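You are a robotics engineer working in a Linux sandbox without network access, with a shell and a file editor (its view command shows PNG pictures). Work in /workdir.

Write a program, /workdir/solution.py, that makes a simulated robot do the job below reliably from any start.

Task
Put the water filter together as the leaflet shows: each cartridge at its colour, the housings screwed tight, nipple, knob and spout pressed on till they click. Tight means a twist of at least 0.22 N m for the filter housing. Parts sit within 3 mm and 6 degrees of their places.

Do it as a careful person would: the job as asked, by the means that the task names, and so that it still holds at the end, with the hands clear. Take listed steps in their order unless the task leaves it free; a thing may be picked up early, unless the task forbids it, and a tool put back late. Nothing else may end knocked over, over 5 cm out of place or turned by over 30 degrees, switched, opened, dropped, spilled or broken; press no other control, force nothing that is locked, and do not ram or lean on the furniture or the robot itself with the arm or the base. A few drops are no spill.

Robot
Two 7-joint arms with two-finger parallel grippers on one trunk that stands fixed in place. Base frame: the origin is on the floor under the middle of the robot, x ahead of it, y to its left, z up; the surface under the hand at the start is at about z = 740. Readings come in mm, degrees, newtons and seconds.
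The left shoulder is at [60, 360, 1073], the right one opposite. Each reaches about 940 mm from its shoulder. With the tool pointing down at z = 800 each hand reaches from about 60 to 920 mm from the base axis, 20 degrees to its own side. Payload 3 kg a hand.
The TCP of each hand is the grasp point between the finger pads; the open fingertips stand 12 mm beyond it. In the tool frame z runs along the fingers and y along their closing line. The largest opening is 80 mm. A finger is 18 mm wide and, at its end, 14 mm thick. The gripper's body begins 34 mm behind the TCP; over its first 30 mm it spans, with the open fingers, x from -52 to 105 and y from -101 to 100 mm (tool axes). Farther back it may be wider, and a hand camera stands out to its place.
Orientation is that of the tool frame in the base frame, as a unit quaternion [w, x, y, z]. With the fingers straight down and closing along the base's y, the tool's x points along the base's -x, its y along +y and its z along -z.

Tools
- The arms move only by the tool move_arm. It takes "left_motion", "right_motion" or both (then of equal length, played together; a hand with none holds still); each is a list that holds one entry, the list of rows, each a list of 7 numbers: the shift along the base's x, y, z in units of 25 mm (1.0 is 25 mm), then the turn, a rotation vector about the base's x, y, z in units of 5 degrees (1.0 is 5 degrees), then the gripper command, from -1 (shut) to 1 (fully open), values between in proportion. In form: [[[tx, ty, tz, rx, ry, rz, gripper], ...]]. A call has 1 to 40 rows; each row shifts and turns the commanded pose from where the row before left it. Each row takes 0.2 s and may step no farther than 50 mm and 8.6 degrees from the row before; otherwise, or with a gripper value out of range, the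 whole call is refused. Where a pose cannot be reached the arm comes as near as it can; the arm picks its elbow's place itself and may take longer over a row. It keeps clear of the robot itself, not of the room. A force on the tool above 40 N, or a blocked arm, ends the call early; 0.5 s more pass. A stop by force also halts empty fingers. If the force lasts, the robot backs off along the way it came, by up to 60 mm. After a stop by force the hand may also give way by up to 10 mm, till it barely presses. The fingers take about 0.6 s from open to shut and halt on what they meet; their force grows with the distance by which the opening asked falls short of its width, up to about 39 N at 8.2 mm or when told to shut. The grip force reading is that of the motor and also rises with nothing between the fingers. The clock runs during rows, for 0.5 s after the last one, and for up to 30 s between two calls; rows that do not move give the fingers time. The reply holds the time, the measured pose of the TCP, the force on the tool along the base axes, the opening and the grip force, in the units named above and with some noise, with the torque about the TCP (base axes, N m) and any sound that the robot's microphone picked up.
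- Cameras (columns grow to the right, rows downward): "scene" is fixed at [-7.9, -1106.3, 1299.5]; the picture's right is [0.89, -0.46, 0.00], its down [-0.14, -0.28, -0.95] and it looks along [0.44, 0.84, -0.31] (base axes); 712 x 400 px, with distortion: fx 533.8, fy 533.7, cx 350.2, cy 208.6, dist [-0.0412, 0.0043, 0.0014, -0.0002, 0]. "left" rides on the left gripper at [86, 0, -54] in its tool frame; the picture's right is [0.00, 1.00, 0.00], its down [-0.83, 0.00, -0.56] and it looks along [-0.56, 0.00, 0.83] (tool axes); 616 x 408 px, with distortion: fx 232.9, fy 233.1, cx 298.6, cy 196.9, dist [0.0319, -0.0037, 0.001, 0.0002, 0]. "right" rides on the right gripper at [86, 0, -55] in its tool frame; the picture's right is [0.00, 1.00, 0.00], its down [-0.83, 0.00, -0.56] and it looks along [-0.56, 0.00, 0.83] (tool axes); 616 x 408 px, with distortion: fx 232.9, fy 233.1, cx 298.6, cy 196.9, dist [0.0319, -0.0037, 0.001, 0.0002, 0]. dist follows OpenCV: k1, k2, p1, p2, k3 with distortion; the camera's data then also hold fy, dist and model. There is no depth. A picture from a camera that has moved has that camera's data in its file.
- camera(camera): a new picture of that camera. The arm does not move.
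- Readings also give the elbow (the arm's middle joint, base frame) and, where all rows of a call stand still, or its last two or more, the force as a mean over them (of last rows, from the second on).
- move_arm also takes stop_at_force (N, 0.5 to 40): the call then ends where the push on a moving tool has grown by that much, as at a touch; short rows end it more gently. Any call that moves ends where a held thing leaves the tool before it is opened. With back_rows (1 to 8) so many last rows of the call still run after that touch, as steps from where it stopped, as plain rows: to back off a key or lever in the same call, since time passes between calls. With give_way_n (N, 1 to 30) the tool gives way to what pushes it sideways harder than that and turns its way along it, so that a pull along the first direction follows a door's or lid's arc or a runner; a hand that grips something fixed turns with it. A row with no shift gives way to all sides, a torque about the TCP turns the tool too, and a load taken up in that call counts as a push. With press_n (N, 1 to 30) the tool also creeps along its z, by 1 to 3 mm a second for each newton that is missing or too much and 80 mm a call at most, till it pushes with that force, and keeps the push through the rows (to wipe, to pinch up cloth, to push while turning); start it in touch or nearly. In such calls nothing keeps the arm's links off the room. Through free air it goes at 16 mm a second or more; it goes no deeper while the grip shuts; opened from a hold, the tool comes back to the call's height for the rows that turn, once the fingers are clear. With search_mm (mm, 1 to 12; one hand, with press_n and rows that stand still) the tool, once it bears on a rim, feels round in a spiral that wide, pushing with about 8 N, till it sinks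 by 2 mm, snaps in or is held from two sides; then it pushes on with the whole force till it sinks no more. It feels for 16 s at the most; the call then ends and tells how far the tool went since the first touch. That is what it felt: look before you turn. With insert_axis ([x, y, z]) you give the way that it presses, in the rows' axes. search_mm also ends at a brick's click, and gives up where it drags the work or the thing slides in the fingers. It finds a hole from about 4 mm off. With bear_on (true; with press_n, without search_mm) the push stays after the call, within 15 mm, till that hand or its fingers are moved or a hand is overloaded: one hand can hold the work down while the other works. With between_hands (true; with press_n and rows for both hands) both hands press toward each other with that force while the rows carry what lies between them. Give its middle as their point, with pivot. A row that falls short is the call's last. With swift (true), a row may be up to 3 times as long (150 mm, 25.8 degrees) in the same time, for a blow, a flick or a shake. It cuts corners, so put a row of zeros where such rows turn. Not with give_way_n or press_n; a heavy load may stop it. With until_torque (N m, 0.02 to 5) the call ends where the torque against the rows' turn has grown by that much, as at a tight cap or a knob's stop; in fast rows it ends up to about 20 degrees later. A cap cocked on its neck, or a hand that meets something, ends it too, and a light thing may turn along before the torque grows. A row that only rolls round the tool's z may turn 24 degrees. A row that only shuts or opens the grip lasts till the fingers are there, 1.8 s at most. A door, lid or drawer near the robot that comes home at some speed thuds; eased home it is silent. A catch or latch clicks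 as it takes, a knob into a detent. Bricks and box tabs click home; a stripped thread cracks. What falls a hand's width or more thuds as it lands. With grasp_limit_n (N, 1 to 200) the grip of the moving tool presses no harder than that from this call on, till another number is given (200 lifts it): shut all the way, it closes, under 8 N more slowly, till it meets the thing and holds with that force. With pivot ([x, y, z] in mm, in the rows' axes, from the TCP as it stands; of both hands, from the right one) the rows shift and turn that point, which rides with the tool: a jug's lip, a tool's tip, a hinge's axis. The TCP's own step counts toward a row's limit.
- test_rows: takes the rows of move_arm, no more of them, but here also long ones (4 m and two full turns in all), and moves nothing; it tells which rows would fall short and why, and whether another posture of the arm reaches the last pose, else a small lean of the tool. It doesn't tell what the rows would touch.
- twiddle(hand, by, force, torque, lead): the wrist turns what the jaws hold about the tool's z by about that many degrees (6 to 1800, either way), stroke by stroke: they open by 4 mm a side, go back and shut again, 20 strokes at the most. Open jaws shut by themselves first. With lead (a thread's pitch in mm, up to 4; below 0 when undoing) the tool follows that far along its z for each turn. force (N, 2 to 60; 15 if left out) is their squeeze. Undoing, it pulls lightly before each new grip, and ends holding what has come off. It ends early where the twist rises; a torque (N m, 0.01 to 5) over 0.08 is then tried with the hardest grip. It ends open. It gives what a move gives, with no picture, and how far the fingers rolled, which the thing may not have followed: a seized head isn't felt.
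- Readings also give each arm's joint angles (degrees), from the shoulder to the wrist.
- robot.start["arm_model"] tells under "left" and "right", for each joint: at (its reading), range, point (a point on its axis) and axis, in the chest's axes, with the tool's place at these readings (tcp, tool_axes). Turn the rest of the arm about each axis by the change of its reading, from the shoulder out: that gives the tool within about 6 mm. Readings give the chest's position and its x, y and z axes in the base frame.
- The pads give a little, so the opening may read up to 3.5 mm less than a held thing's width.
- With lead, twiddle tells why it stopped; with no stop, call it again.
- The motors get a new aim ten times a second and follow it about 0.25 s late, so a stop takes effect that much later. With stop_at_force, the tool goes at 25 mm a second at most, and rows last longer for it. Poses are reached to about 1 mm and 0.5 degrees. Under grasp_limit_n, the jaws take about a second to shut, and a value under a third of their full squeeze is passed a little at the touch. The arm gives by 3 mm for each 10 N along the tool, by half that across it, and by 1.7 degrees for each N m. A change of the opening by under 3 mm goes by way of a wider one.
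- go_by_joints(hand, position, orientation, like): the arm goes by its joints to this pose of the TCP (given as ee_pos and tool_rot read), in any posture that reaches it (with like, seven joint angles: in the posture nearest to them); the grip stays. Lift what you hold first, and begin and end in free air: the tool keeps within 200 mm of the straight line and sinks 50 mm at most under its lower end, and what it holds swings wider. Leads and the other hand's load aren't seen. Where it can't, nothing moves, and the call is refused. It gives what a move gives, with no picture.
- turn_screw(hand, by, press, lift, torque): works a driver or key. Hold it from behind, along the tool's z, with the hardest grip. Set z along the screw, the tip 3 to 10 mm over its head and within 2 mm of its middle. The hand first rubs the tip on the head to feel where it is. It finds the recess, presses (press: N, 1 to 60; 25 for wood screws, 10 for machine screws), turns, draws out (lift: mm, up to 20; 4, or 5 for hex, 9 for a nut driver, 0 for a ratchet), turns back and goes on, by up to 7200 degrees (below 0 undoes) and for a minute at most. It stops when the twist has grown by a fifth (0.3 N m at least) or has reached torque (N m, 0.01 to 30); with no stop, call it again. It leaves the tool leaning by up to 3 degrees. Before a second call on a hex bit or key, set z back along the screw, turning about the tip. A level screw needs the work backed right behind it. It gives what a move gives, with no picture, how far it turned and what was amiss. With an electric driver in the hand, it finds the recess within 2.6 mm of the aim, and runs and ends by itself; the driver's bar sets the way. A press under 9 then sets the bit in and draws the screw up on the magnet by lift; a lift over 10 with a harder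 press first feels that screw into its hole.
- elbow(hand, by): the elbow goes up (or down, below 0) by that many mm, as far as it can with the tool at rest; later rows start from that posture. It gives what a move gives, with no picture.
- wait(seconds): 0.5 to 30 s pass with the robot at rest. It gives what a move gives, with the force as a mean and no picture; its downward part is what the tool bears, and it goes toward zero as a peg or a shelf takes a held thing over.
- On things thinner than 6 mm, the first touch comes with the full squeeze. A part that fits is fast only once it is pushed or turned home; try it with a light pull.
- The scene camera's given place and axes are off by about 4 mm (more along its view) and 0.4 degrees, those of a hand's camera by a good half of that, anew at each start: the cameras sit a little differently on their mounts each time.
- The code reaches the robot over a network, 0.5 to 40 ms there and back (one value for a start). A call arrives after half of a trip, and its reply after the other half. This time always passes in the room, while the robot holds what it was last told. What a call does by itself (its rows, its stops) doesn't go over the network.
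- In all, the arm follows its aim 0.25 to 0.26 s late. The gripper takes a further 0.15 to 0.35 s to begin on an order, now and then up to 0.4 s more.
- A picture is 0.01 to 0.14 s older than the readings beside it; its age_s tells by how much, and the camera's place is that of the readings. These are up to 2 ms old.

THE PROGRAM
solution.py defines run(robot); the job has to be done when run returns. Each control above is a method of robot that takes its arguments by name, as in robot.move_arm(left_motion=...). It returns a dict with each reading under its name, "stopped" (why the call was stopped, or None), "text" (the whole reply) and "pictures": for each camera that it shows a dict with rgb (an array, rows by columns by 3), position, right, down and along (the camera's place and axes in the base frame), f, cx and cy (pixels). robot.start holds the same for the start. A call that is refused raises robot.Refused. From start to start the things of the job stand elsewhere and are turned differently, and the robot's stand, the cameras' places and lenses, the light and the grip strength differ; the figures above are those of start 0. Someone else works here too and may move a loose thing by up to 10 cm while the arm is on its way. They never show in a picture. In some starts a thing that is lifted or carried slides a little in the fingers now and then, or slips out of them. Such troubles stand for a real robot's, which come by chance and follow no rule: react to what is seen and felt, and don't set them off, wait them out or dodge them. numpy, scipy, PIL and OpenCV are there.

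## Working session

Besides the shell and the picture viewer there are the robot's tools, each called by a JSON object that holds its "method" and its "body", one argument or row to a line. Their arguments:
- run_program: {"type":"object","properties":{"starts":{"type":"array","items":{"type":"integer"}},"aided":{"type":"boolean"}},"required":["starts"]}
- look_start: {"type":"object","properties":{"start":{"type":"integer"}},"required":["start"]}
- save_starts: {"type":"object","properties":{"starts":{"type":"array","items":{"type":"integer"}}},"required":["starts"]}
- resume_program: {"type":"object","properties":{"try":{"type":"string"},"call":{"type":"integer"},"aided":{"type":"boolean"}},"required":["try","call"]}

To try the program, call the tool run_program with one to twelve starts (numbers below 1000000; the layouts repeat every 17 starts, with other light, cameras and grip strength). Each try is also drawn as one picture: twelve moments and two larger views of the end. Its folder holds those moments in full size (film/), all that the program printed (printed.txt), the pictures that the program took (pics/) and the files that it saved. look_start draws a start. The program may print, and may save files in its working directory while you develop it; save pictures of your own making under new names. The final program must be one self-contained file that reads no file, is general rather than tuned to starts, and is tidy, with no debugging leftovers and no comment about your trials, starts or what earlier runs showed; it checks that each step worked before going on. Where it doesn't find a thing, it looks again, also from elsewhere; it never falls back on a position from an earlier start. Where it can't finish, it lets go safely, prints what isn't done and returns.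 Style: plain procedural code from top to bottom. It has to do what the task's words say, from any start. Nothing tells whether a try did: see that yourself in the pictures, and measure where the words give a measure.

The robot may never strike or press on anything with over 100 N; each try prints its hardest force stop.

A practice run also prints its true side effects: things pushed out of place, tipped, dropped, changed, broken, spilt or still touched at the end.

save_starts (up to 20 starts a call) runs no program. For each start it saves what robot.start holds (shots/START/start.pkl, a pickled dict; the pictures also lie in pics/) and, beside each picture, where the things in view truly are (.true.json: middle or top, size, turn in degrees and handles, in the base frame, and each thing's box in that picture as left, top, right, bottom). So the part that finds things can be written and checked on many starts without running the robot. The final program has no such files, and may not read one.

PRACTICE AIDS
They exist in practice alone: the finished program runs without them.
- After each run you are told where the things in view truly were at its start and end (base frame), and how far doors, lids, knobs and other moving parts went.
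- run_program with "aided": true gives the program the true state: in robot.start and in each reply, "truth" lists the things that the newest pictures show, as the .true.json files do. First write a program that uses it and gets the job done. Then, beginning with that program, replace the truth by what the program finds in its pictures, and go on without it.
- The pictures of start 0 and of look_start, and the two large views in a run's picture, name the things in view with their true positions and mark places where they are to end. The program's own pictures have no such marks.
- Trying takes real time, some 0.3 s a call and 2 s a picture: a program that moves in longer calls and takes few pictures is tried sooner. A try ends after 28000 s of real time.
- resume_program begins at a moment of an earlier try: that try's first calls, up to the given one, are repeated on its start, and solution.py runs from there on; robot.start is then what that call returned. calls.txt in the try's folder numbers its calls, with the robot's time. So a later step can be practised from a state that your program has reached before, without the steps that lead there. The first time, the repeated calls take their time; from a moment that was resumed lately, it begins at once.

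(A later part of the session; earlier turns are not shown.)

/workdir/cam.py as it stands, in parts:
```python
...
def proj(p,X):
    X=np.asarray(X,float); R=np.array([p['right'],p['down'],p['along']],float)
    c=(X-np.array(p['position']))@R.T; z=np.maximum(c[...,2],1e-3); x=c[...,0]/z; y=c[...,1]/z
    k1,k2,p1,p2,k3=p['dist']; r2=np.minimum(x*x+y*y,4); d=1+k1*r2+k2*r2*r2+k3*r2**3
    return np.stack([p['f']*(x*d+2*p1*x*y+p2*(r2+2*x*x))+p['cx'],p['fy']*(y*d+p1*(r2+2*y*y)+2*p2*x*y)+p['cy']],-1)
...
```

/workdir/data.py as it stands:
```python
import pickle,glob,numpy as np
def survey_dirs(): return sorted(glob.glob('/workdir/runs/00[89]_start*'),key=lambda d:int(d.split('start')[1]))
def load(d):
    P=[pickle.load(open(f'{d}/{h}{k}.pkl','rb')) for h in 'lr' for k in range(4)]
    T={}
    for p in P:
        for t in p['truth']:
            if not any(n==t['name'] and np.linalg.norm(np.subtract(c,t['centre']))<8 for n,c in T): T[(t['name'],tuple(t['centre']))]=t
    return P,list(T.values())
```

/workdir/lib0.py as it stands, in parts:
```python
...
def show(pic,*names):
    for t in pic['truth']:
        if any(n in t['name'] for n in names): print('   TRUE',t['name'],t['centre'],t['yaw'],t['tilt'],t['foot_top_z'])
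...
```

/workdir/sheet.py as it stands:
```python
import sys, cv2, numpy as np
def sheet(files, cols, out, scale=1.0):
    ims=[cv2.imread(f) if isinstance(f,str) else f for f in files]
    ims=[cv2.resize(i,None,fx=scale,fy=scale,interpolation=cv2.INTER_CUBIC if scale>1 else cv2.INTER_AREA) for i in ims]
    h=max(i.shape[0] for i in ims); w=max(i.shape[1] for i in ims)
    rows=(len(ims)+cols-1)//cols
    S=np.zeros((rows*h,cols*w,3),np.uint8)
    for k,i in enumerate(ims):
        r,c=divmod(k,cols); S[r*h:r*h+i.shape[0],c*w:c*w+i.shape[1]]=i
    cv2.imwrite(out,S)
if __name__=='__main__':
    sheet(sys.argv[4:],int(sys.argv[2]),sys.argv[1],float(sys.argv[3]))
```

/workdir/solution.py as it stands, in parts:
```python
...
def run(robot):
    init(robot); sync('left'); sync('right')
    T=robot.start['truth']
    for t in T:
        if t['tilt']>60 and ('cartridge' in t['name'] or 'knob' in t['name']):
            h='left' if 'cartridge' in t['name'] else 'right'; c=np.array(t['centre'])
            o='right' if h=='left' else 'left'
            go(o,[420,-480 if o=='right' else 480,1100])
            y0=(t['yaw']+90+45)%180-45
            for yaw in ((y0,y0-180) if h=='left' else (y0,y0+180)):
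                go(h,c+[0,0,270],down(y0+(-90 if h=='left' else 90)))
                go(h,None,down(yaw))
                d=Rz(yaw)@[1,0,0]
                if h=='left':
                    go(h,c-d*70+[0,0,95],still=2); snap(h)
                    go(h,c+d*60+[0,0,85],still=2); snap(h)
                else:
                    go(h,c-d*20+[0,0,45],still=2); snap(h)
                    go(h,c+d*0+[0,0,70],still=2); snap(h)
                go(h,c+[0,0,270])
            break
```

{"method": "run_program", "body": {
  "starts": [1,9,14],
  "aided": true
}}

```text
start 1: the program ran to its end; ended at 25 s after 15 calls; force stops 0; side effects: none; picture: runs/011_start1/film.png
truly, at the start (base frame, mm): filter base middle [661.0, 45.0, 771.0], turned 0.0 degrees; sealing ring middle [621.0, 497.0, 758.0], turned -100.0 degrees; sediment cartridge middle [677.0, 325.0, 800.0], turned 0.0 degrees; sealing ring middle [606.0, 411.0, 758.0], turned -100.0 degrees; carbon cartridge middle [804.0, 593.0, 757.0], turned -15.0 degrees; sealing ring middle [591.0, 324.0, 758.0], turned -100.0 degrees; ceramic cartridge middle [722.0, 432.0, 800.0], turned -103.0 degrees; filter housing middle [863.0, -57.0, 767.0], turned 154.0 degrees; filter housing middle [717.0, -205.0, 811.0], turned 57.0 degrees; filter housing middle [754.0, -318.0, 811.0], turned -117.0 degrees; hose nipple middle [627.0, -112.0, 770.0], turned 80.0 degrees; flow knob middle [535.0, -122.0, 754.0], turned 85.0 degrees; swivel spout middle [619.0, -300.0, 838.0], turned -99.0 degrees; parts board middle [689.0, 396.0, 753.0], turned -100.0 degrees; parts board middle [696.0, -231.0, 757.0], turned -99.0 degrees
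truly, at the end (base frame, mm): filter base middle [661.0, 45.0, 771.0], turned 0.0 degrees; sealing ring middle [621.0, 497.0, 758.0], turned -100.0 degrees; sediment cartridge middle [677.0, 325.0, 800.0], turned 0.0 degrees; sealing ring middle [606.0, 411.0, 758.0], turned -100.0 degrees; carbon cartridge middle [804.0, 593.0, 757.0], turned -15.0 degrees; sealing ring middle [591.0, 324.0, 758.0], turned -100.0 degrees; ceramic cartridge middle [722.0, 432.0, 800.0], turned -103.0 degrees; filter housing middle [863.0, -57.0, 767.0], turned 154.0 degrees; filter housing middle [717.0, -205.0, 811.0], turned 57.0 degrees; filter housing middle [754.0, -318.0, 811.0], turned -117.0 degrees; hose nipple middle [627.0, -112.0, 770.0], turned 80.0 degrees; flow knob middle [535.0, -122.0, 754.0], turned 85.0 degrees; swivel spout middle [619.0, -300.0, 838.0], turned -99.0 degrees; parts board middle [689.0, 396.0, 753.0], turned -100.0 degrees

start 9: the program ran to its end; ended at 23 s after 15 calls; force stops 0; side effects: none; picture: runs/011_start9/film.png
truly, at the start (base frame, mm): filter base middle [478.0, -63.0, 771.0], turned 100.0 degrees; sealing ring middle [444.0, 360.0, 758.0], turned -93.0 degrees; sediment cartridge middle [554.0, 214.0, 800.0], turned 11.0 degrees; sealing ring middle [440.0, 272.0, 758.0], turned -93.0 degrees; carbon cartridge middle [648.0, 467.0, 757.0], turned 2.0 degrees; sealing ring middle [435.0, 184.0, 758.0], turned -93.0 degrees; ceramic cartridge middle [532.0, 278.0, 800.0], turned -147.0 degrees; filter housing middle [660.0, -279.0, 811.0], turned -90.0 degrees; filter housing middle [668.0, -365.0, 811.0], turned 130.0 degrees; filter housing middle [657.0, -529.0, 803.0], turned 11.0 degrees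; hose nipple middle [468.0, -275.0, 770.0], turned 149.0 degrees; flow knob middle [443.0, -385.0, 759.0], turned 41.0 degrees; swivel spout middle [493.0, -445.0, 838.0], turned -90.0 degrees; parts board middle [558.0, -365.0, 757.0], turned -90.0 degrees; parts board middle [525.0, 268.0, 753.0], turned -93.0 degrees; leaflet middle [840.0, -38.0, 873.0], turned -92.0 degrees
truly, at the end (base frame, mm): filter base middle [478.0, -63.0, 771.0], turned 100.0 degrees; sealing ring middle [444.0, 360.0, 758.0], turned -93.0 degrees; sediment cartridge middle [554.0, 214.0, 800.0], turned 11.0 degrees; sealing ring middle [440.0, 272.0, 758.0], turned -93.0 degrees; carbon cartridge middle [648.0, 467.0, 757.0], turned 2.0 degrees; sealing ring middle [435.0, 184.0, 758.0], turned -93.0 degrees; ceramic cartridge middle [532.0, 278.0, 800.0], turned -147.0 degrees; filter housing middle [660.0, -279.0, 811.0], turned -90.0 degrees; filter housing middle [668.0, -365.0, 811.0], turned 130.0 degrees; filter housing middle [657.0, -529.0, 803.0], turned 11.0 degrees; hose nipple middle [468.0, -275.0, 770.0], turned 149.0 degrees; flow knob middle [443.0, -385.0, 759.0], turned 41.0 degrees; swivel spout middle [493.0, -445.0, 838.0], turned -90.0 degrees; parts board middle [525.0, 268.0, 753.0], turned -93.0 degrees; parts board middle [558.0, -365.0, 757.0], turned -90.0 degrees

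start 14: the program ran to its end; ended at 24 s after 15 calls; force stops 0; side effects: none; picture: runs/011_start14/film.png
truly, at the start (base frame, mm): filter base middle [573.0, 111.0, 771.0], turned -109.0 degrees; sealing ring middle [535.0, 526.0, 758.0], turned -83.0 degrees; sediment cartridge middle [730.0, 253.0, 757.0], turned -168.0 degrees; sealing ring middle [547.0, 439.0, 758.0], turned -83.0 degrees; carbon cartridge middle [598.0, 542.0, 800.0], turned 6.0 degrees; sealing ring middle [558.0, 352.0, 758.0], turned -83.0 degrees; ceramic cartridge middle [695.0, 441.0, 800.0], turned 24.0 degrees; filter housing middle [747.0, -24.0, 803.0], turned 117.0 degrees; filter housing middle [743.0, -203.0, 811.0], turned 22.0 degrees; filter housing middle [739.0, -321.0, 811.0], turned -15.0 degrees; hose nipple middle [524.0, -110.0, 770.0], turned -43.0 degrees; flow knob middle [634.0, -261.0, 759.0], turned 19.0 degrees; swivel spout middle [559.0, -302.0, 838.0], turned -99.0 degrees; parts board middle [637.0, -234.0, 757.0], turned -99.0 degrees; parts board middle [631.0, 450.0, 753.0], turned -83.0 degrees
truly, at the end (base frame, mm): filter base middle [573.0, 111.0, 771.0], turned -109.0 degrees; sealing ring middle [535.0, 526.0, 758.0], turned -83.0 degrees; sediment cartridge middle [730.0, 253.0, 757.0], turned -168.0 degrees; sealing ring middle [547.0, 439.0, 758.0], turned -83.0 degrees; carbon cartridge middle [598.0, 542.0, 800.0], turned 6.0 degrees; sealing ring middle [558.0, 352.0, 758.0], turned -83.0 degrees; ceramic cartridge middle [695.0, 441.0, 800.0], turned 24.0 degrees; filter housing middle [747.0, -24.0, 803.0], turned 117.0 degrees; filter housing middle [743.0, -203.0, 811.0], turned 22.0 degrees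; filter housing middle [739.0, -321.0, 811.0], turned -15.0 degrees; hose nipple middle [524.0, -110.0, 770.0], turned -43.0 degrees; flow knob middle [634.0, -261.0, 759.0], turned 19.0 degrees; swivel spout middle [559.0, -302.0, 838.0], turned -99.0 degrees; leaflet middle [950.0, 163.0, 873.0], turned -91.0 degrees; parts board middle [631.0, 450.0, 753.0], turned -83.0 degrees
```

```bash
cd /workdir && cat > crop.py <<'E'
from cam import *
def crop(p,X,half,n=320,g=.7):
    X=np.array(X,float); d=(X-p['position'])@p['along']; u=proj(p,X); s=n/2/(half*233/d)
    im=cv2.warpAffine(p['rgb'][...,::-1],np.array([[-s,0,n/2+s*u[0]],[0,-s,n/2+s*u[1]]]),(n,n),flags=cv2.INTER_CUBIC)
    return (255*(im/255.)**g).astype(np.uint8)
E
python -c "
from crop import *
from sheet import sheet
ims=[]
for s in (1,9,14):
    for k in range(1,5):
        p=pickle.load(open(f'runs/011_start{s}/{k}.pkl','rb'))
        t=[t for t in p['truth'] if t['tilt']>60 and 'cartr' in t['name']][0]
        ims.append(crop(p,t['centre'],75,g=.6 if s<10 else 1.6))
sheet(ims,6,'v/c.png')
"; sed -i "s/('cartridge' in t\['name'\] or 'knob' in t\['name'\])/('knob' in t['name'])/" solution.py
```

```text
(no output)
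```

View /workdir/v/c.png

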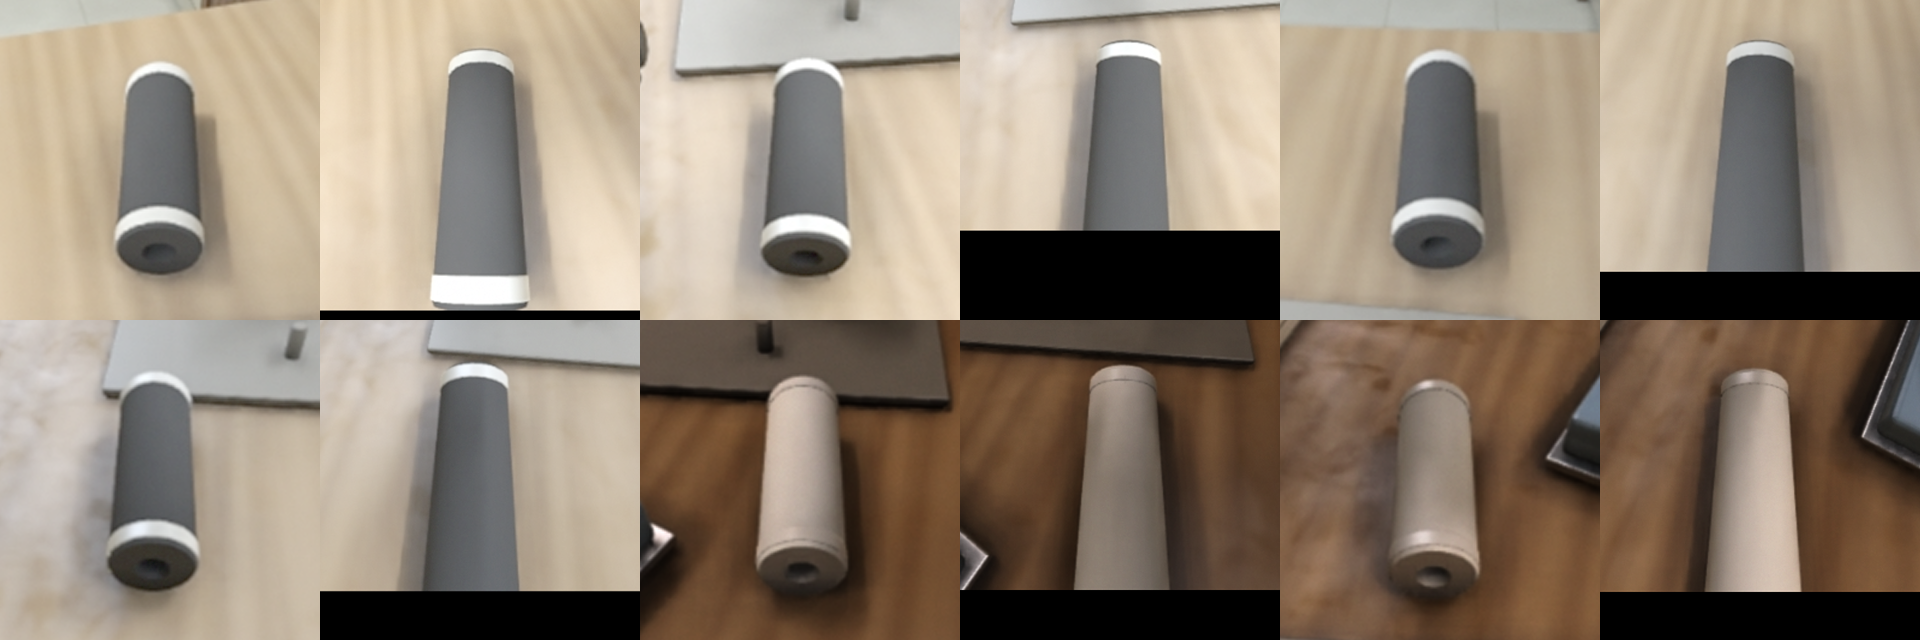

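{"method": "run_program", "body": {
  "starts": [1],
  "aided": true
}}

```text
start 1: the program ran to its end; ended at 23 s after 15 calls; force stops 0; side effects: none; picture: runs/012_start1/film.png
truly, at the start (base frame, mm): filter base middle [661.0, 45.0, 771.0], turned 0.0 degrees; sealing ring middle [621.0, 497.0, 758.0], turned -100.0 degrees; sediment cartridge middle [677.0, 325.0, 800.0], turned 0.0 degrees; sealing ring middle [606.0, 411.0, 758.0], turned -100.0 degrees; carbon cartridge middle [804.0, 593.0, 757.0], turned -15.0 degrees; sealing ring middle [591.0, 324.0, 758.0], turned -100.0 degrees; ceramic cartridge middle [722.0, 432.0, 800.0], turned -103.0 degrees; filter housing middle [863.0, -57.0, 767.0], turned 154.0 degrees; filter housing middle [717.0, -205.0, 811.0], turned 57.0 degrees; filter housing middle [754.0, -318.0, 811.0], turned -117.0 degrees; hose nipple middle [627.0, -112.0, 770.0], turned 80.0 degrees; flow knob middle [535.0, -122.0, 754.0], turned 85.0 degrees; swivel spout middle [619.0, -300.0, 838.0], turned -99.0 degrees; parts board middle [689.0, 396.0, 753.0], turned -100.0 degrees; parts board middle [696.0, -231.0, 757.0], turned -99.0 degrees
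truly, at the end (base frame, mm): filter base middle [661.0, 45.0, 771.0], turned 0.0 degrees; sealing ring middle [621.0, 497.0, 758.0], turned -100.0 degrees; sediment cartridge middle [677.0, 325.0, 800.0], turned 0.0 degrees; sealing ring middle [606.0, 411.0, 758.0], turned -100.0 degrees; carbon cartridge middle [804.0, 593.0, 757.0], turned -15.0 degrees; sealing ring middle [591.0, 324.0, 758.0], turned -100.0 degrees; ceramic cartridge middle [722.0, 432.0, 800.0], turned -103.0 degrees; filter housing middle [863.0, -57.0, 767.0], turned 154.0 degrees; filter housing middle [717.0, -205.0, 811.0], turned 57.0 degrees; filter housing middle [754.0, -318.0, 811.0], turned -117.0 degrees; hose nipple middle [627.0, -112.0, 770.0], turned 80.0 degrees; flow knob middle [535.0, -122.0, 754.0], turned 85.0 degrees; swivel spout middle [619.0, -300.0, 838.0], turned -99.0 degrees; parts board middle [696.0, -231.0, 757.0], turned -99.0 degrees
```

```bash
cd /workdir && python -c "
from crop import *
from sheet import sheet
ims=[]
for k in range(1,5):
    p=pickle.load(open(f'runs/012_start1/{k}.pkl','rb'))
    t=[t for t in p['truth'] if 'knob' in t['name']][0]
    ims.append(crop(p,t['centre'],32,g=.6))
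sheet(ims,4,'v/c.png')
"
```

```text
(no output)
```

View /workdir/v/c.png

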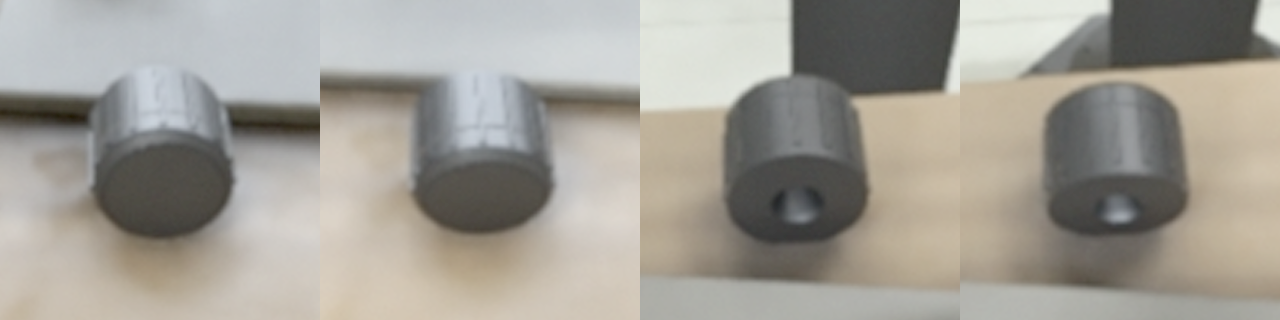

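```bash
cd /workdir && mkdir -p src && cat > src/a_shapes.py <<'E'
"""Puts the water filter together.

The hand cameras find every thing by fitting its outline to the pictures. Each part is then gripped,
stood upright or passed to the other hand if need be, and put in its place by sight and by feel.
Lengths are in mm and angles in degrees.
"""
import cv2
import numpy as np
from scipy.spatial.transform import Rotation

# ---------------------------------------------------------------- geometry

TABLE = 740.0
UP = np.array([0.0, 0.0, 1.0])


def vec(*values):
    return np.array(values, float)


def norm(v):
    return np.sqrt(np.einsum('...i,...i->...', v, v))


def unit(v):
    return v / np.maximum(norm(v), 1e-9)[..., None]


def turn(vector):
    """The rotation matrix of a rotation vector."""
    return Rotation.from_rotvec(np.array(vector, float), degrees=True).as_matrix()


def turn_of(matrix):
    return Rotation.from_matrix(matrix).as_rotvec(degrees=True)


def swing(a, b):
    """The shortest rotation vector that takes the direction a to the direction b."""
    axis = np.cross(a, b + vec(1e-7, 2e-7, 0))
    return unit(axis) * np.degrees(np.arctan2(norm(axis), np.sum(a * b, -1)))[..., None]


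def heading(v):
    return np.degrees(np.arctan2(v[..., 1], v[..., 0]))


def circle(radius, z, count):
    angle = np.linspace(0, 2 * np.pi, count + 1)
    return np.stack([radius * np.cos(angle), radius * np.sin(angle), np.full(count + 1, float(z))], 1)


def lattice(xs, ys, zs):
    return np.stack(np.meshgrid(xs, ys, zs, indexing='ij'), -1).reshape(-1, 3).astype(float)


# ---------------------------------------------------------------- the things' shapes
# A thing's own frame has its origin in the middle of its underside and z along its axis.
# Drums and wires are round bodies, blocks are boxes, lines are straight edges that can be seen,
# and spots are points with a known colour.

DECK = 32.0
BOARD = 8.0
BOSSES = [(-87.0, 25.0), (0.0, 25.0), (87.0, 25.0)]
PINS = {'nipple': (-105.0, -45.0, 4.7), 'knob': (45.0, -45.0, 3.7), 'spout': (108.0, -45.0, 5.7)}
CARTRIDGES = {'sediment cartridge': 'white', 'carbon cartridge': 'black', 'ceramic cartridge': 'orange'}
GOOSENECK = np.array([(0, 0, 30), (0, 0, 145), (0, -2, 157), (0, -8, 167), (0, -16, 173), (0, -26, 175.5),
                      (0, -46, 175.5), (0, -55, 172), (0, -61, 163), (0, -61, 148)], float)


def drum(low, high, radius, colour=None, bevel=0.5, x=0.0, y=0.0, glass=False):
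    return dict(low=low, high=high, radius=radius, colour=colour, bevel=bevel, at=vec(x, y, 0), glass=glass)


def polygon(corners):
    corners = np.array(corners, float)
    return list(zip(corners, np.roll(corners, -1, 0)))


def rectangle(x, y, z, half_x, half_y):
    return polygon([(x + i * half_x, y + j * half_y, z) for i, j in ((-1, -1), (1, -1), (1, 1), (-1, 1))])


def shape(spots, drums=(), wires=(), blocks=(), lines=(), studs=()):
    """Gathers a shape, with its bodies as solids: (middle, axes, half sizes, round, see-through)."""
    solids = [(d['at'] + UP * (d['low'] + d['high']) / 2, np.eye(3),
               vec(d['radius'], d['radius'], (d['high'] - d['low']) / 2), True, d['glass'])
              for d in list(drums) + list(studs)]
    solids += [((a + b) / 2, turn(swing(UP, unit(b - a))), vec(radius, radius, norm(b - a) / 2 + 1), True, False)
               for path, radius, _ in wires for a, b in zip(path, path[1:])]
    solids += [(vec(*middle), turn((lean, 0, 0)), vec(*half), False, False) for middle, half, lean in blocks]
    low = np.min([middle - abs(axes) @ half for middle, axes, half, _, _ in solids], 0)
    high = np.max([middle + abs(axes) @ half for middle, axes, half, _, _ in solids], 0)
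    return dict(spots=[(vec(*point), colour) for point, colour in spots], drums=drums, wires=wires, lines=lines,
                solids=solids, low=low, high=high)


SHAPES = {
    'base': shape(
        spots=[((x, y, DECK), 'sky') for x, y in ((0, -42), (-44, 0), (44, 0), (-50, -48), (76, -42))]
        + [((x, y, DECK + 13), 'white') for x, y in BOSSES],
        drums=[drum(DECK, DECK + 14, 22, 'white', 3, x, y) for x, y in BOSSES]
        + [drum(DECK + 14, DECK + 30, 5, None, 1.5, x, y) for x, y in BOSSES]
        + [drum(DECK, DECK + 14, radius, None, 1.5, x, y) for x, y, radius in PINS.values()],
        blocks=[((0, 0, DECK / 2), (130, 62.5, DECK / 2), 0), ((0, 0, 3), (135, 67.5, 3), 0)],
        lines=[line for x, _ in BOSSES for line in rectangle(x, -14.6, DECK, 20, 4.5)]),
    'board': shape(
        spots=[((x, y, BOARD), 'grey') for x in (0, -112, 112) for y in (0, -132, 132)],
        blocks=[((0, 0, BOARD / 2), (130, 150, BOARD / 2), 0)],
        lines=rectangle(0, 0, BOARD, 130, 150)),
    'leaflet': shape(
        spots=[((x, y, z), 'white') for x in (0, -204, 204) for y, z in ((-92, 10), (-40, 125))],
        blocks=[((0, -30, 132), (210, 4, 149), -26), ((0, 0, 3), (210, 97, 3), 0)],
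        lines=polygon([(-210, -96, 2), (210, -96, 2), (210, 32, 265), (-210, 32, 265)])),
    'ring': shape(
        spots=[(point, 'red') for point in circle(25.2, 2.4, 7)[:-1]],
        wires=[(circle(25.3, 2.4, 24), 2.3, 'red')]),
    'housing': shape(
        spots=[((0, 0, 115), 'blue')] + [(point, 'blue') for point in circle(25, 10, 5)[:-1]]
        + [(point, 'blue') for point in circle(21, 115, 3)[:-1]],
        drums=[drum(0, 20, 27.3, 'blue', 1), drum(20, 104, 25, glass=True), drum(104, 126, 27, 'blue', 3)]),
    'nipple': shape(
        spots=[((0, 0, z), 'yellow') for z in (14, 4, 24, 38)],
        drums=[drum(0, 23, 11, 'yellow', 1.5), drum(23, 44, 5, 'yellow', 1)]),
    'knob': shape(
        spots=[((0, 0, 11), 'black')] + [(point, 'black') for point in circle(8, 8, 3)[:-1]],
        drums=[drum(0, 22, 13.8, 'black', 1.5)]),
    'spout': shape(
        spots=[((0, 0, z), 'steel') for z in (8, 3, 14)],
        drums=[drum(0, 24, 11, None, 1.5)],
        wires=[(GOOSENECK, 5.5, None)]),
}
SHAPES.update({kind: shape(spots=[((0, 0, z), colour) for z in (52, 16, 89, 34, 70)],
                           drums=[drum(0, 105, 17, colour, 1)]) for kind, colour in CARTRIDGES.items()})


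def thing(kind, pos, rot):
    return dict(kind=kind, pos=np.array(pos, float), rot=np.array(rot, float))


def point_of(item, x, y, z):
    return item['pos'] + item['rot'] @ vec(x, y, z)


def height_of(kind):
    return SHAPES[kind]['high'][2]


def middle_of(item):
    return point_of(item, 0, 0, height_of(item['kind']) / 2)


def tilt_of(item):
    return float(norm(swing(UP, item['rot'][:, 2])))


def gap(points, items, limit, glass=True):
    """The signed distance from each point to the nearest of the things, or the limit if that is less."""
    flat = points.reshape(-1, 3)
    nearest = np.full(len(flat), float(limit))
    for item in items:
        form = SHAPES[item['kind']]
        local = (flat - item['pos']) @ item['rot']
        close = np.flatnonzero(((local > form['low'] - limit) & (local < form['high'] + limit)).all(1))
        local = local[close]
        for middle, axes, half, is_round, see_through in form['solids'] if len(close) else ():
            if see_through and not glass:
                continue
            out = abs((local - middle) @ axes)
            out = np.stack([np.hypot(out[:, 0], out[:, 1]), out[:, 2]], 1) - half[1:] if is_round else out - half
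            nearest[close] = np.minimum(nearest[close], norm(np.maximum(out, 0)) + np.minimum(out.max(1), 0))
    return nearest.reshape(points.shape[:-1])


def underside(kind, rot):
    """How far a part's lowest point lies above its origin, for one or many orientations."""
    lows = []
    for middle, axes, half, _, _ in SHAPES[kind]['solids']:
        rise = np.clip(abs(rot[..., 2, :] @ axes[:, 2]), 0, 1)
        lows.append(rot[..., 2, :] @ middle - half[2] * rise - half[0] * np.sqrt(1 - rise ** 2))
    return np.min(lows, 0)


def outline(kind, eye, step):
    """The outline of a shape as seen from many places, all in the shape's own frame.

    Gives points about a step apart, their outward normals, their weights and the colours inside them.
    """
    form = SHAPES[kind]
    eye = eye[:, None]
    pieces = []

    def spaced(length, least=1):
        count = max(least, int(round(length / step)))
        return (np.arange(count) + 0.5) / count

    def add(points, tangent, outward, radius, length, colour):
        normal = np.cross(tangent, unit(points - eye))
        weight = norm(normal) * np.minimum(length / step / points.shape[-2], 1.0)
        normal = unit(normal)
        normal *= outward if np.isscalar(outward) else np.sign(np.sum(normal * outward, -1))[..., None]
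        pieces.append((points + radius * normal, normal, weight, [colour] * weight.shape[1]))

    for body in form['drums']:
        if body['glass']:
            continue
        bevel = body['bevel']
        radius, low, high = body['radius'] - bevel, body['low'] + bevel, body['high'] - bevel
        away = (eye - body['at']) * vec(1, 1, 0)
        front = unit(away)
        side = np.cross(UP, front)
        limb = np.arccos(np.minimum(body['radius'] / norm(away), 1.0))
        for sign, level in ((-1, low), (1, high)):
            radial = front * np.cos(limb)[..., None] + sign * side * np.sin(limb)[..., None]
            points = body['at'] + radius * radial + UP * (low + spaced(high - low)[:, None] * (high - low))
            add(points, UP, radial, bevel, (high - low) * (limb > 0), body['colour'])
            faces = sign * (eye[..., 2] - level) > 0
            span = np.where(faces, np.pi - limb, limb)
            angle = (np.pi * faces + span * (2 * spaced(np.pi * radius, 2) - 1))[..., None]
            radial = front * np.cos(angle) + side * np.sin(angle)
            add(body['at'] + radius * radial + UP * level, np.cross(UP, radial), radial + sign * UP, bevel,
                2 * span * body['radius'], body['colour'])
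    for path, radius, colour in form['wires']:
        run = np.r_[0, np.cumsum(norm(np.diff(path, axis=0)))]
        along = spaced(run[-1]) * run[-1]
        points = np.stack([np.interp(along, run, path[:, k]) for k in range(3)], 1)
        for sign in (-1, 1):
            add(points, unit(np.diff(path, axis=0))[np.searchsorted(run, along) - 1], sign, radius, run[-1], colour)
    for a, b in form['lines']:
        add(a + spaced(norm(b - a))[:, None] * (b - a), unit(b - a), 1, 0.0, norm(b - a), None)
    points, normals, weights = (np.concatenate([piece[k] for piece in pieces], 1) for k in range(3))
    return points, normals, weights, np.array([colour or '' for piece in pieces for colour in piece[3]])


# ---------------------------------------------------------------- the hand's shape, in the tool frame
# Boxes as (low corner, high corner). A finger's y is counted from its pad.

FINGER = [((-9, 0, -7), (9, 14.5, 12)), ((-9, 8, -15), (9, 21, -7)), ((-10, 11, -34), (10, 28, -15))]
PALM = ((-23, -102, -62), (23, 102, -34))
BODY = [PALM, ((-31, -102, -104), (31, 102, -62)), ((-52, -20, -84), (-20, 20, -40)),
        ((70, -24, -84), (110, 24, -43)), ((25, -22, -125), (100, 22, -72))]
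PAD_EDGES = [((9, 1, 8.5), (9, 7, 8.5)), ((9, 8.8, 6), (9, 9.15, -4)),
             ((9, 1.5, -6.25), (9, 7, -6.25)), ((-9, 1.5, -5.95), (-9, 7, -5.95))]
CAMERA_PLACE = vec(86, 0, -55)
CAMERA_AXES = turn((0, 0, 90)) @ turn((-34.23, 0, 0))


def both_fingers(points, opening):
    points = np.array(points, float) + vec(0, opening / 2, 0)
    return points, points * vec(1, -1, 1)


E
cat > src/b_vision.py <<'E'
# ---------------------------------------------------------------- pictures

# Limits on log(red / green), log(blue / green), log(red / blue) and log(brightness / its median).
ANY = (-9, 9)
COLOURS = {
    'red': ((0.3, 9), (-0.27, 9), ANY, ANY),
    'orange': ((0.32, 9), (-9, -0.28), ANY, ANY),
    'yellow': ((0.0, 0.35), (-9, -0.42), ANY, ANY),
    'blue': (ANY, ANY, (-9, -0.29), ANY),
    'sky': (ANY, ANY, (-0.42, -0.04), (-0.3, 9)),
    'white': (ANY, ANY, (-0.12, 0.28), (-0.12, 9)),
    'black': (ANY, ANY, (-0.25, 0.3), (-9, -0.36)),
    'grey': (ANY, ANY, (-0.13, 0.21), (-0.5, 0.28)),
    'steel': (ANY, ANY, (-0.12, 0.33), (-1.2, -0.08)),
}
mounts = {hand: dict(place=CAMERA_PLACE.copy(), axes=CAMERA_AXES.copy()) for hand in ('left', 'right')}


def to_pixels(view, points):
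    local = (points - view['eye']) @ view['axes']
    return view['f'] * local[..., :2] / np.maximum(local[..., 2:], 1.0) + view['centre']


def read_map(view, image, points):
    """A map's values at the points' pixels, and whether the camera has a free sight of each."""
    pixels = np.clip(to_pixels(view, points) + 0.5, 0, vec(*view['free'].shape[::-1]) - 1).astype(int)
    return image[..., pixels[..., 1], pixels[..., 0]], view['free'][pixels[..., 1], pixels[..., 0]]


def sample(image, pixels):
    return cv2.remap(image, pixels.astype(np.float32), None, cv2.INTER_CUBIC, borderMode=cv2.BORDER_REPLICATE)


def place_camera(view):
    """Sets a view's camera pose from the hand's, and masks what the hand itself hides."""
    mount = mounts[view['hand']]
    view['eye'] = view['tcp'] + view['tool'] @ mount['place']
    view['axes'] = view['tool'] @ mount['axes']
    free = view['frame'].copy()
    boxes = [box for part in FINGER for box in both_fingers(lattice(*zip(*part)), view['opening'])]
    for box in boxes + [lattice(*zip(*PALM))]:
        pixels = to_pixels(view, view['tcp'] + box @ view['tool'].T)
        cv2.fillConvexPoly(free, cv2.convexHull(pixels.astype(np.int32)), 0)
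    view['free'] = cv2.erode(free, np.ones((7, 7), np.uint8), borderValue=0) > 0


def make_view(hand, picture, tcp, opening):
    """Straightens a picture and works out its edges, by direction, and its colour measures."""
    f, centre = picture['f'], vec(picture['cx'], picture['cy'])
    lens = np.array([[f, 0, centre[0]], [0, picture.get('fy', f), centre[1]], [0, 0, 1]])
    ideal = np.array([[f, 0, centre[0]], [0, f, centre[1]], [0, 0, 1]])
    rgb = np.asarray(picture['rgb'], np.float32)
    size = rgb.shape[1::-1]
    source = cv2.initUndistortRectifyMap(lens, vec(*picture.get('dist', [0] * 5)), None, ideal, size, cv2.CV_32FC2)[0]
    image = cv2.GaussianBlur(np.maximum(sample(rgb, source), 0), (0, 0), 0.6)
    slope_x, slope_y = (cv2.Sobel(image, cv2.CV_32F, k, 1 - k, scale=0.125) for k in (1, 0))
    slopes = np.array([norm(slope_x * float(np.cos(a)) + slope_y * float(np.sin(a))) for a in np.arange(8) * np.pi / 8])
    power = np.maximum(slopes - 1.5 * np.roll(slopes, 4, 0), 0) ** 2
    edges = (255 * power / (power + 36)).astype(np.uint8)
    red, green, blue = np.log(image + 8).transpose(2, 0, 1)
    light = np.log(image.mean(2) + 8)
    view = dict(hand=hand, tcp=np.array(tcp, float), opening=opening, f=f, centre=centre, image=image,
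                tool=np.array([picture['right'], picture['down'], picture['along']], float).T @ CAMERA_AXES.T,
                frame=((source >= 0) & (source <= vec(*size) - 1)).all(2).astype(np.uint8),
                edges=np.array([cv2.blur(cv2.dilate(e, np.ones((3, 3), np.uint8)), (3, 3)) for e in edges]),
                measures=(red - green, blue - green, red - blue, light - np.median(light[:size[1] * 5 // 8])),
                colours={})
    place_camera(view)
    return view


def colour_map(view, colour):
    """How well each pixel has a colour, from 0 to 1."""
    if colour not in view['colours']:
        shares = [np.minimum(measure - low, high - measure) / ramp
                  for measure, (low, high), ramp in zip(view['measures'], COLOURS[colour], (0.1, 0.1, 0.1, 0.25))]
        view['colours'][colour] = np.clip(np.min(shares, 0) + 0.5, 0, 1).astype(np.float32)
    return view['colours'][colour]


def colour_share(views, points, colour):
    """How well the points have a colour, over all the views that show them."""
    total, count = 0.0, 0.0
    for view in views:
        value, free = read_map(view, colour_map(view, colour), points)
        total, count = total + value * free, count + free
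    return (total + 0.2) / (count + 0.7)


def edge_share(views, kind, pos, rot):
    """For many poses at once, the share of the outline that lies near an edge of its own direction."""
    step = norm(SHAPES[kind]['high'] - SHAPES[kind]['low']) ** 0.5 * 1.25
    total, count = 0.0, 0.0
    for view in views:
        points, normals, weights, _ = outline(kind, np.einsum('hi,hij->hj', view['eye'] - pos, rot), step)
        back = rot.transpose(0, 2, 1)
        pixels = to_pixels(view, points @ back + pos[:, None])
        u, v = np.clip(pixels + 0.5, 0, vec(*view['free'].shape[::-1]) - 1).astype(int).transpose(2, 0, 1)
        direction = np.round(heading(normals @ (back @ view['axes'])) / 22.5).astype(int) % 8
        weights = weights / weights.sum(1, keepdims=True) * view['free'][v, u]
        total = total + np.sum(weights * view['edges'][direction, v, u], 1) / 255
        count = count + weights.sum(1)
    return total / (count + 0.5)


# ---------------------------------------------------------------- fitting a shape to pictures

def visible_outline(view, item, others):
    """The points of a thing's outline that nothing hides, with their normals, weights and colours."""
    distance = norm(view['eye'] - middle_of(item))
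    step = distance / view['f'] * (10 if item['kind'] in ('board', 'leaflet') else 3)
    points, normals, weights, colours = outline(item['kind'], ((view['eye'] - item['pos']) @ item['rot'])[None], step)
    points, normals, weights = points[0] @ item['rot'].T + item['pos'], normals[0] @ item['rot'].T, weights[0]
    whole = weights.sum()
    shown = np.flatnonzero(read_map(view, view['free'], points)[1] & (weights > 0.1))
    sight = view['eye'] - points[shown]
    walk = np.minimum(2 + np.arange(40) ** 1.55, norm(sight)[:, None])
    rays = points[shown, None] + unit(sight)[:, None] * walk[..., None]
    blockers = [item] + [other for other in others if other is not item]
    shown = shown[gap(rays, blockers, 0, glass=False).min(1) > -0.5]
    return points[shown], normals[shown], weights[shown], colours[shown], weights[shown].sum() / whole


def match_edges(view, points, normals, colours, reach):
    """For each outline point: the pixels to the edge along its normal, how clear that is, and pixels per mm."""
    flat = (normals @ view['axes'])[:, :2]
    offsets = np.arange(-reach - 2, reach + 2.1, 0.5)
    pixels = to_pixels(view, points)[:, None] + unit(flat)[:, None] * offsets[:, None]
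    profile = sample(view['image'], pixels)
    slope = norm(profile[:, 4:-2] - profile[:, 2:-4])
    before, here, after = slope[:, :-2], slope[:, 1:-1], slope[:, 2:]
    sideways = unit(flat)[:, None, ::-1] * vec(0.5, -0.5)
    across = norm(sample(view['image'], pixels + sideways) - sample(view['image'], pixels - sideways))[:, 4:-4]
    power = np.maximum(here - 1.5 * across, 0)
    clear = power ** 2 / (power ** 2 + 36) * (here >= before) * (here > after)
    merit = clear * (power + 1) ** 0.3 / (1 + (offsets[4:-4] / reach) ** 2)
    for colour in set(colours) - {''}:
        share = np.clip(sample(colour_map(view, colour), pixels[colours == colour]), 0, 1)
        merit[colours == colour] *= (0.5 + 0.5 * share[:, :-8]) * (1 - 0.6 * share[:, 8:])
    best = np.arange(len(points)), merit.argmax(1)
    bend = np.minimum(before[best] - 2 * here[best] + after[best], -1e-6)
    shift = offsets[4:-4][best[1]] + np.clip(0.25 * (before[best] - after[best]) / bend, -0.25, 0.25)
    return shift, clear[best], view['f'] / ((points - view['eye']) @ view['axes'][:, 2] * norm(flat))


def robust_step(rows, shifts, weights, spread, moved, reach):
    """A least-squares step that discounts stray edges and keeps the whole change within about its spread."""
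    stiffness = 1 / np.square(spread)
    step = np.zeros(len(spread))
    for scale in (reach, reach / 2, reach / 3, reach / 4):
        trust = weights / (1 + ((shifts - rows @ step) / max(scale, 0.6)) ** 2)
        step = np.linalg.solve(rows.T * trust @ rows + np.diag(stiffness), rows.T @ (trust * shifts) - stiffness * moved)
    return step


def motion_rows(points, normals, scale, pivot, frame):
    """The pixels that each outline point moves for a shift and a turn along a frame's axes."""
    return np.hstack([normals @ frame, np.radians(np.cross(points - pivot, normals)) @ frame]) * scale[:, None]


def displace(item, step, pivot, frame):
    change = turn(frame @ step[3:])
    item['pos'] = pivot + change @ (item['pos'] - pivot) + frame @ step[:3]
    item['rot'] = change @ item['rot']


def fit(item, views, others, spread, reaches=(6, 4, 2.5, 2), pivot=None, frame=np.eye(3)):
    """A copy of a thing, moved till its outline lies on the pictures' edges.

    The spread tells how far it may shift and turn along each axis. The copy's 'match' is the share
    of its outline that lies on an edge, and its 'seen' the number of whole outlines in sight.
    """
    others = [other for other in others if other is not item]
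    item = dict(item, match=0.0, seen=0.0)
    pivot = middle_of(item) if pivot is None else pivot
    moved = np.zeros(6)
    for reach in reaches:
        centre = pivot + frame @ moved[:3]
        found, item['seen'] = [], 0.0
        for view in views:
            points, normals, weights, colours, shown = visible_outline(view, item, others)
            if len(points) > 3:
                shift, clear, scale = match_edges(view, points, normals, colours, reach)
                found.append((motion_rows(points, normals, scale, centre, frame), shift, weights, clear))
                item['seen'] += shown
        if not found:
            return dict(item, match=0.0)
        rows, shift, weights, clear = (np.concatenate(column) for column in zip(*found))
        step = robust_step(rows, shift, weights * clear, vec(*spread), moved, reach)
        displace(item, step, centre, frame)
        moved += step
        item['match'] = float(np.sum(weights * clear / (1 + ((shift - rows @ step) / 1.2) ** 4)) / weights.sum())
    return item


def calibrate(views, items):
    """Finds how the cameras sit on their mounts, from the finger pads and from things that rest flat."""
    hands = list(mounts)
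    spread = vec(*[4, 4, 4, 0.3, 0.3, 0.3] * 2, *[10, 10, 0.3, 0.01, 0.01, 5] * len(items))
    moved = np.zeros(len(spread))
    for reach in (3, 2, 2) if items else (14, 8, 4, 2):
        found = []
        for view in views:
            sources = [(None, *pad_outline(view))]
            sources += [(k, *visible_outline(view, item, items)[:4]) for k, item in enumerate(items)]
            for k, points, normals, weights, colours in sources:
                if len(points) > 3:
                    shift, clear, scale = match_edges(view, points, normals, colours, reach)
                    rows = np.zeros((len(points), 2 + len(items), 6))
                    rows[:, hands.index(view['hand'])] = -motion_rows(points, normals, scale, view['eye'], view['tool'])
                    if k is not None:
                        rows[:, 2 + k] = motion_rows(points, normals, scale, items[k]['pos'], np.eye(3))
                    found.append((rows.reshape(len(points), -1), shift, weights * clear))
        step = robust_step(*(np.concatenate(column) for column in zip(*found)), spread, moved, reach)
        moved += step
        for hand, change in zip(hands, step.reshape(-1, 6)):
            mounts[hand] = dict(place=mounts[hand]['place'] + change[:3], axes=turn(change[3:]) @ mounts[hand]['axes'])
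        for item, change in zip(items, step.reshape(-1, 6)[2:]):
            displace(item, change, item['pos'], np.eye(3))
        for view in views:
            place_camera(view)


def pad_outline(view):
    """Points on the edges of the dark finger pads, with their normals, weights and colours."""
    ends = view['tcp'] + np.concatenate(both_fingers(PAD_EDGES, view['opening'])) @ view['tool'].T
    points = np.linspace(ends[:, 0], ends[:, 1], 6)
    normals = unit(np.cross(ends[:, 1] - ends[:, 0], points - view['eye']))
    return points.reshape(-1, 3), normals.reshape(-1, 3), np.ones(6 * len(ends)), np.full(6 * len(ends), '')


def find_pads(hand, views):
    """Sets a camera's place on its mount roughly, by where the finger pads' edges show."""
    shifts = lattice(*[np.arange(-8, 8.1, 0.8)] * 3)
    score = -0.1 * norm(shifts)
    for view in views:
        points, normals, _, _ = pad_outline(view)
        direction = np.round(heading(normals @ view['axes']) / 22.5).astype(int) % 8
        for point, k in zip(points, direction):
            score += read_map(view, view['edges'][k], point - shifts @ view['tool'].T)[0] / 255
        for point in np.concatenate(both_fingers(lattice([9], [3, 5, 7], [-4, 0, 3, 6]), view['opening'])):
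            score += read_map(view, colour_map(view, 'black'), view['tcp'] + (point - shifts) @ view['tool'].T)[0]
    mounts[hand]['place'] = mounts[hand]['place'] + shifts[score.argmax()]
    for view in views:
        place_camera(view)


E
sed -i 's/else (14, 8, 4, 2)/else (3, 2)/' src/b_vision.py
cat > dev.py <<'E'
import glob,pickle,time,types,sys,numpy as np,cv2
from data import *
from sheet import sheet
def source(): return ''.join(open(f).read() for f in sorted(glob.glob('/workdir/src/[a-z]_*.py')))
open('/workdir/main.py','w').write(source())
import main as M
np.set_printoptions(precision=2,suppress=True,linewidth=170)
def view(p):
    h=p['hand']; v=M.make_view(h,p,p['read'][h+'_ee_pos'],p['read'][h+'_opening']); v['truth']=p.get('truth'); return v
def reset():
    for h in M.mounts: M.mounts[h]=dict(place=M.CAMERA_PLACE.copy(),axes=M.CAMERA_AXES.copy())
KIND={'filter base':'base','sealing ring':'ring','filter housing':'housing','hose nipple':'nipple','flow knob':'knob','swivel spout':'spout','parts board':'board'}
def from_truth(t):
    k=KIND.get(t['name'],t['name']); R=M.turn((0,0,t['yaw'])); c=np.array(t['centre'],float)
    if k=='spout': c+=R@[0,28,0]
    c[2]=t['foot_top_z'][0]
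    return M.thing(k,c,R)
def draw(v,items,s=1,others=None):
    im=cv2.resize(np.clip(v['image'],0,255).astype(np.uint8)[...,::-1],None,fx=s,fy=s,interpolation=cv2.INTER_CUBIC)
    fr=cv2.resize(v['free'].astype(np.uint8),im.shape[1::-1]); im[fr==0]=im[fr==0]*.75
    for it in items:
        X=M.visible_outline(v,it,items if others is None else others)[0]
        for u in M.to_pixels(v,X): cv2.circle(im,tuple(np.round(((u+.5)*s-.5)*16).astype(int).tolist()),10 if s<2 else 18,(0,255,0),-1,cv2.LINE_AA,4)
    for u in M.to_pixels(v,M.pad_outline(v)[0]): cv2.circle(im,tuple(np.round(((u+.5)*s-.5)*16).astype(int).tolist()),10,(255,0,255),-1,cv2.LINE_AA,4)
    return im[::-1,::-1].copy()
E
cat > t1.py <<'E'
from dev import *
t=time.time();V=[view(pickle.load(open(f'runs/003_start0/{k}.pkl','rb'))) for k in range(1,15)];print(time.time()-t)
for h in M.mounts: M.find_pads(h,[v for v in V if v['hand']==h]); print(M.mounts[h]['place'])
M.calibrate(V,[])
for h in M.mounts: print(M.mounts[h]['place'],M.turn_of(M.mounts[h]['axes']@M.CAMERA_AXES.T))
b=[from_truth(t) for t in V[0]['truth'] if 'base' in t['name']][0]; print(b['pos'])
t=time.time();b=M.fit(b,V,[],(10,10,.3,.01,.01,5));print(time.time()-t,b['pos'],b['match'],b['seen'])
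M.calibrate(V,[b])
for h in M.mounts: print(M.mounts[h]['place'],M.turn_of(M.mounts[h]['axes']@M.CAMERA_AXES.T))
po=M.pad_outline
M.pad_outline=lambda v:(lambda r:(r[0],r[1],r[2]*0,r[3]))(po(v))
for i in range(3): M.calibrate(V,[b])
for h in M.mounts: print(M.mounts[h]['place'],M.turn_of(M.mounts[h]['axes']@M.CAMERA_AXES.T))
for v in V:
    c=M.fit(b,[v],[],(10,10,.3,.01,.01,5)); X,N,w,col=po(v); s,cl,sc=M.match_edges(v,X,N,col,4)
    print(v['hand'],c['pos'],round(M.heading(c['rot'][:,0]),2),round(c['match'],2),np.median((s/sc).reshape(6,-1),0))
print((N@v['tool'])[:8])
sheet([draw(v,[b],1.5) for v in V[0:12:3]],2,'v/c.png')
E
python t1.py
```

```text
0.5994644165039062
[ 83.6   1.6 -53.4]
[ 83.6   1.6 -53.4]
[ 83.49   1.99 -53.64] [ 0.02  0.13 -0.02]
[ 83.59   1.58 -53.49] [ 0.05 -0.06  0.13]
[530.  54. 740.]
0.4595041275024414 [529.67  54.17 740.21] 0.7788556586581276 13.78920213779643
[ 83.52   2.05 -53.73] [-0.    0.15 -0.  ]
[ 83.62   1.3  -53.38] [-0.03 -0.12  0.  ]
[ 84.18   2.52 -53.73] [-0.   -0.01  0.2 ]
[ 83.59   1.85 -53.67] [-0.01 -0.11  0.21]
left [529.61  54.22 740.69] 75.11 0.82 [ 0.1   0.37  0.01 -0.23 -0.38 -0.18 -0.24  0.01]
left [529.57  54.21 740.7 ] 75.07 0.84 [ 0.1   0.31 -0.02 -0.06 -0.35 -0.19 -0.14  0.14]
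left [529.84  54.32 740.41] 75.11 0.79 [ 0.07  0.4   0.03 -0.1  -0.32 -0.2  -0.2   0.01]
left [529.51  54.2  740.5 ] 75.05 0.76 [ 0.09  0.42 -0.05 -0.08 -0.36 -0.2  -0.19 -0.13]
left [529.72  54.34 740.56] 75.1 0.84 [ 0.07  0.43 -0.03 -0.1  -0.34 -0.21 -0.24 -0.12]
left [529.7   54.19 740.53] 75.07 0.79 [ 0.06  0.39  0.02 -0.18 -0.33 -0.19 -0.26 -0.03]
left [529.77  54.31 740.6 ] 75.07 0.83 [ 0.1   0.4  -0.22 -0.13 -0.36 -0.18 -0.24 -0.09]
right [529.49  54.14 740.6 ] 75.11 0.79 [-0.22  0.09 -0.26 -0.52  0.05  0.14  0.07  0.38]
right [529.59  54.41 740.54] 75.1 0.8 [-0.22  0.1  -0.4  -0.26  0.08  0.16  0.23  0.18]
right [529.67  54.   740.55] 74.91 0.73 [-0.22  0.13 -0.7  -0.48  0.15  0.17  0.25  0.14]
right [529.51  54.37 740.43] 75.06 0.71 [-0.22  0.12 -0.38 -0.24  0.09  0.2   0.21  0.15]
right [529.73  54.26 740.64] 75.07 0.81 [-0.21  0.12 -0.4  -0.25  0.09  0.18  0.28  0.14]
right [529.73  54.19 740.51] 75.11 0.72 [-0.21  0.1  -0.23 -0.46  0.09  0.22  0.07  0.3 ]
right [529.67  54.22 740.66] 75.09 0.8 [-0.22  0.09 -0.25 -0.5   0.09  0.18  0.12  0.19]
[[ 0.64  0.    0.77]
 [ 0.55  0.83  0.03]
 [ 0.54 -0.    0.84]
 [ 0.46 -0.    0.89]
 [-0.64  0.   -0.77]
 [-0.58  0.82 -0.03]
 [-0.54  0.   -0.84]
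 [-0.46  0.   -0.89]]
```

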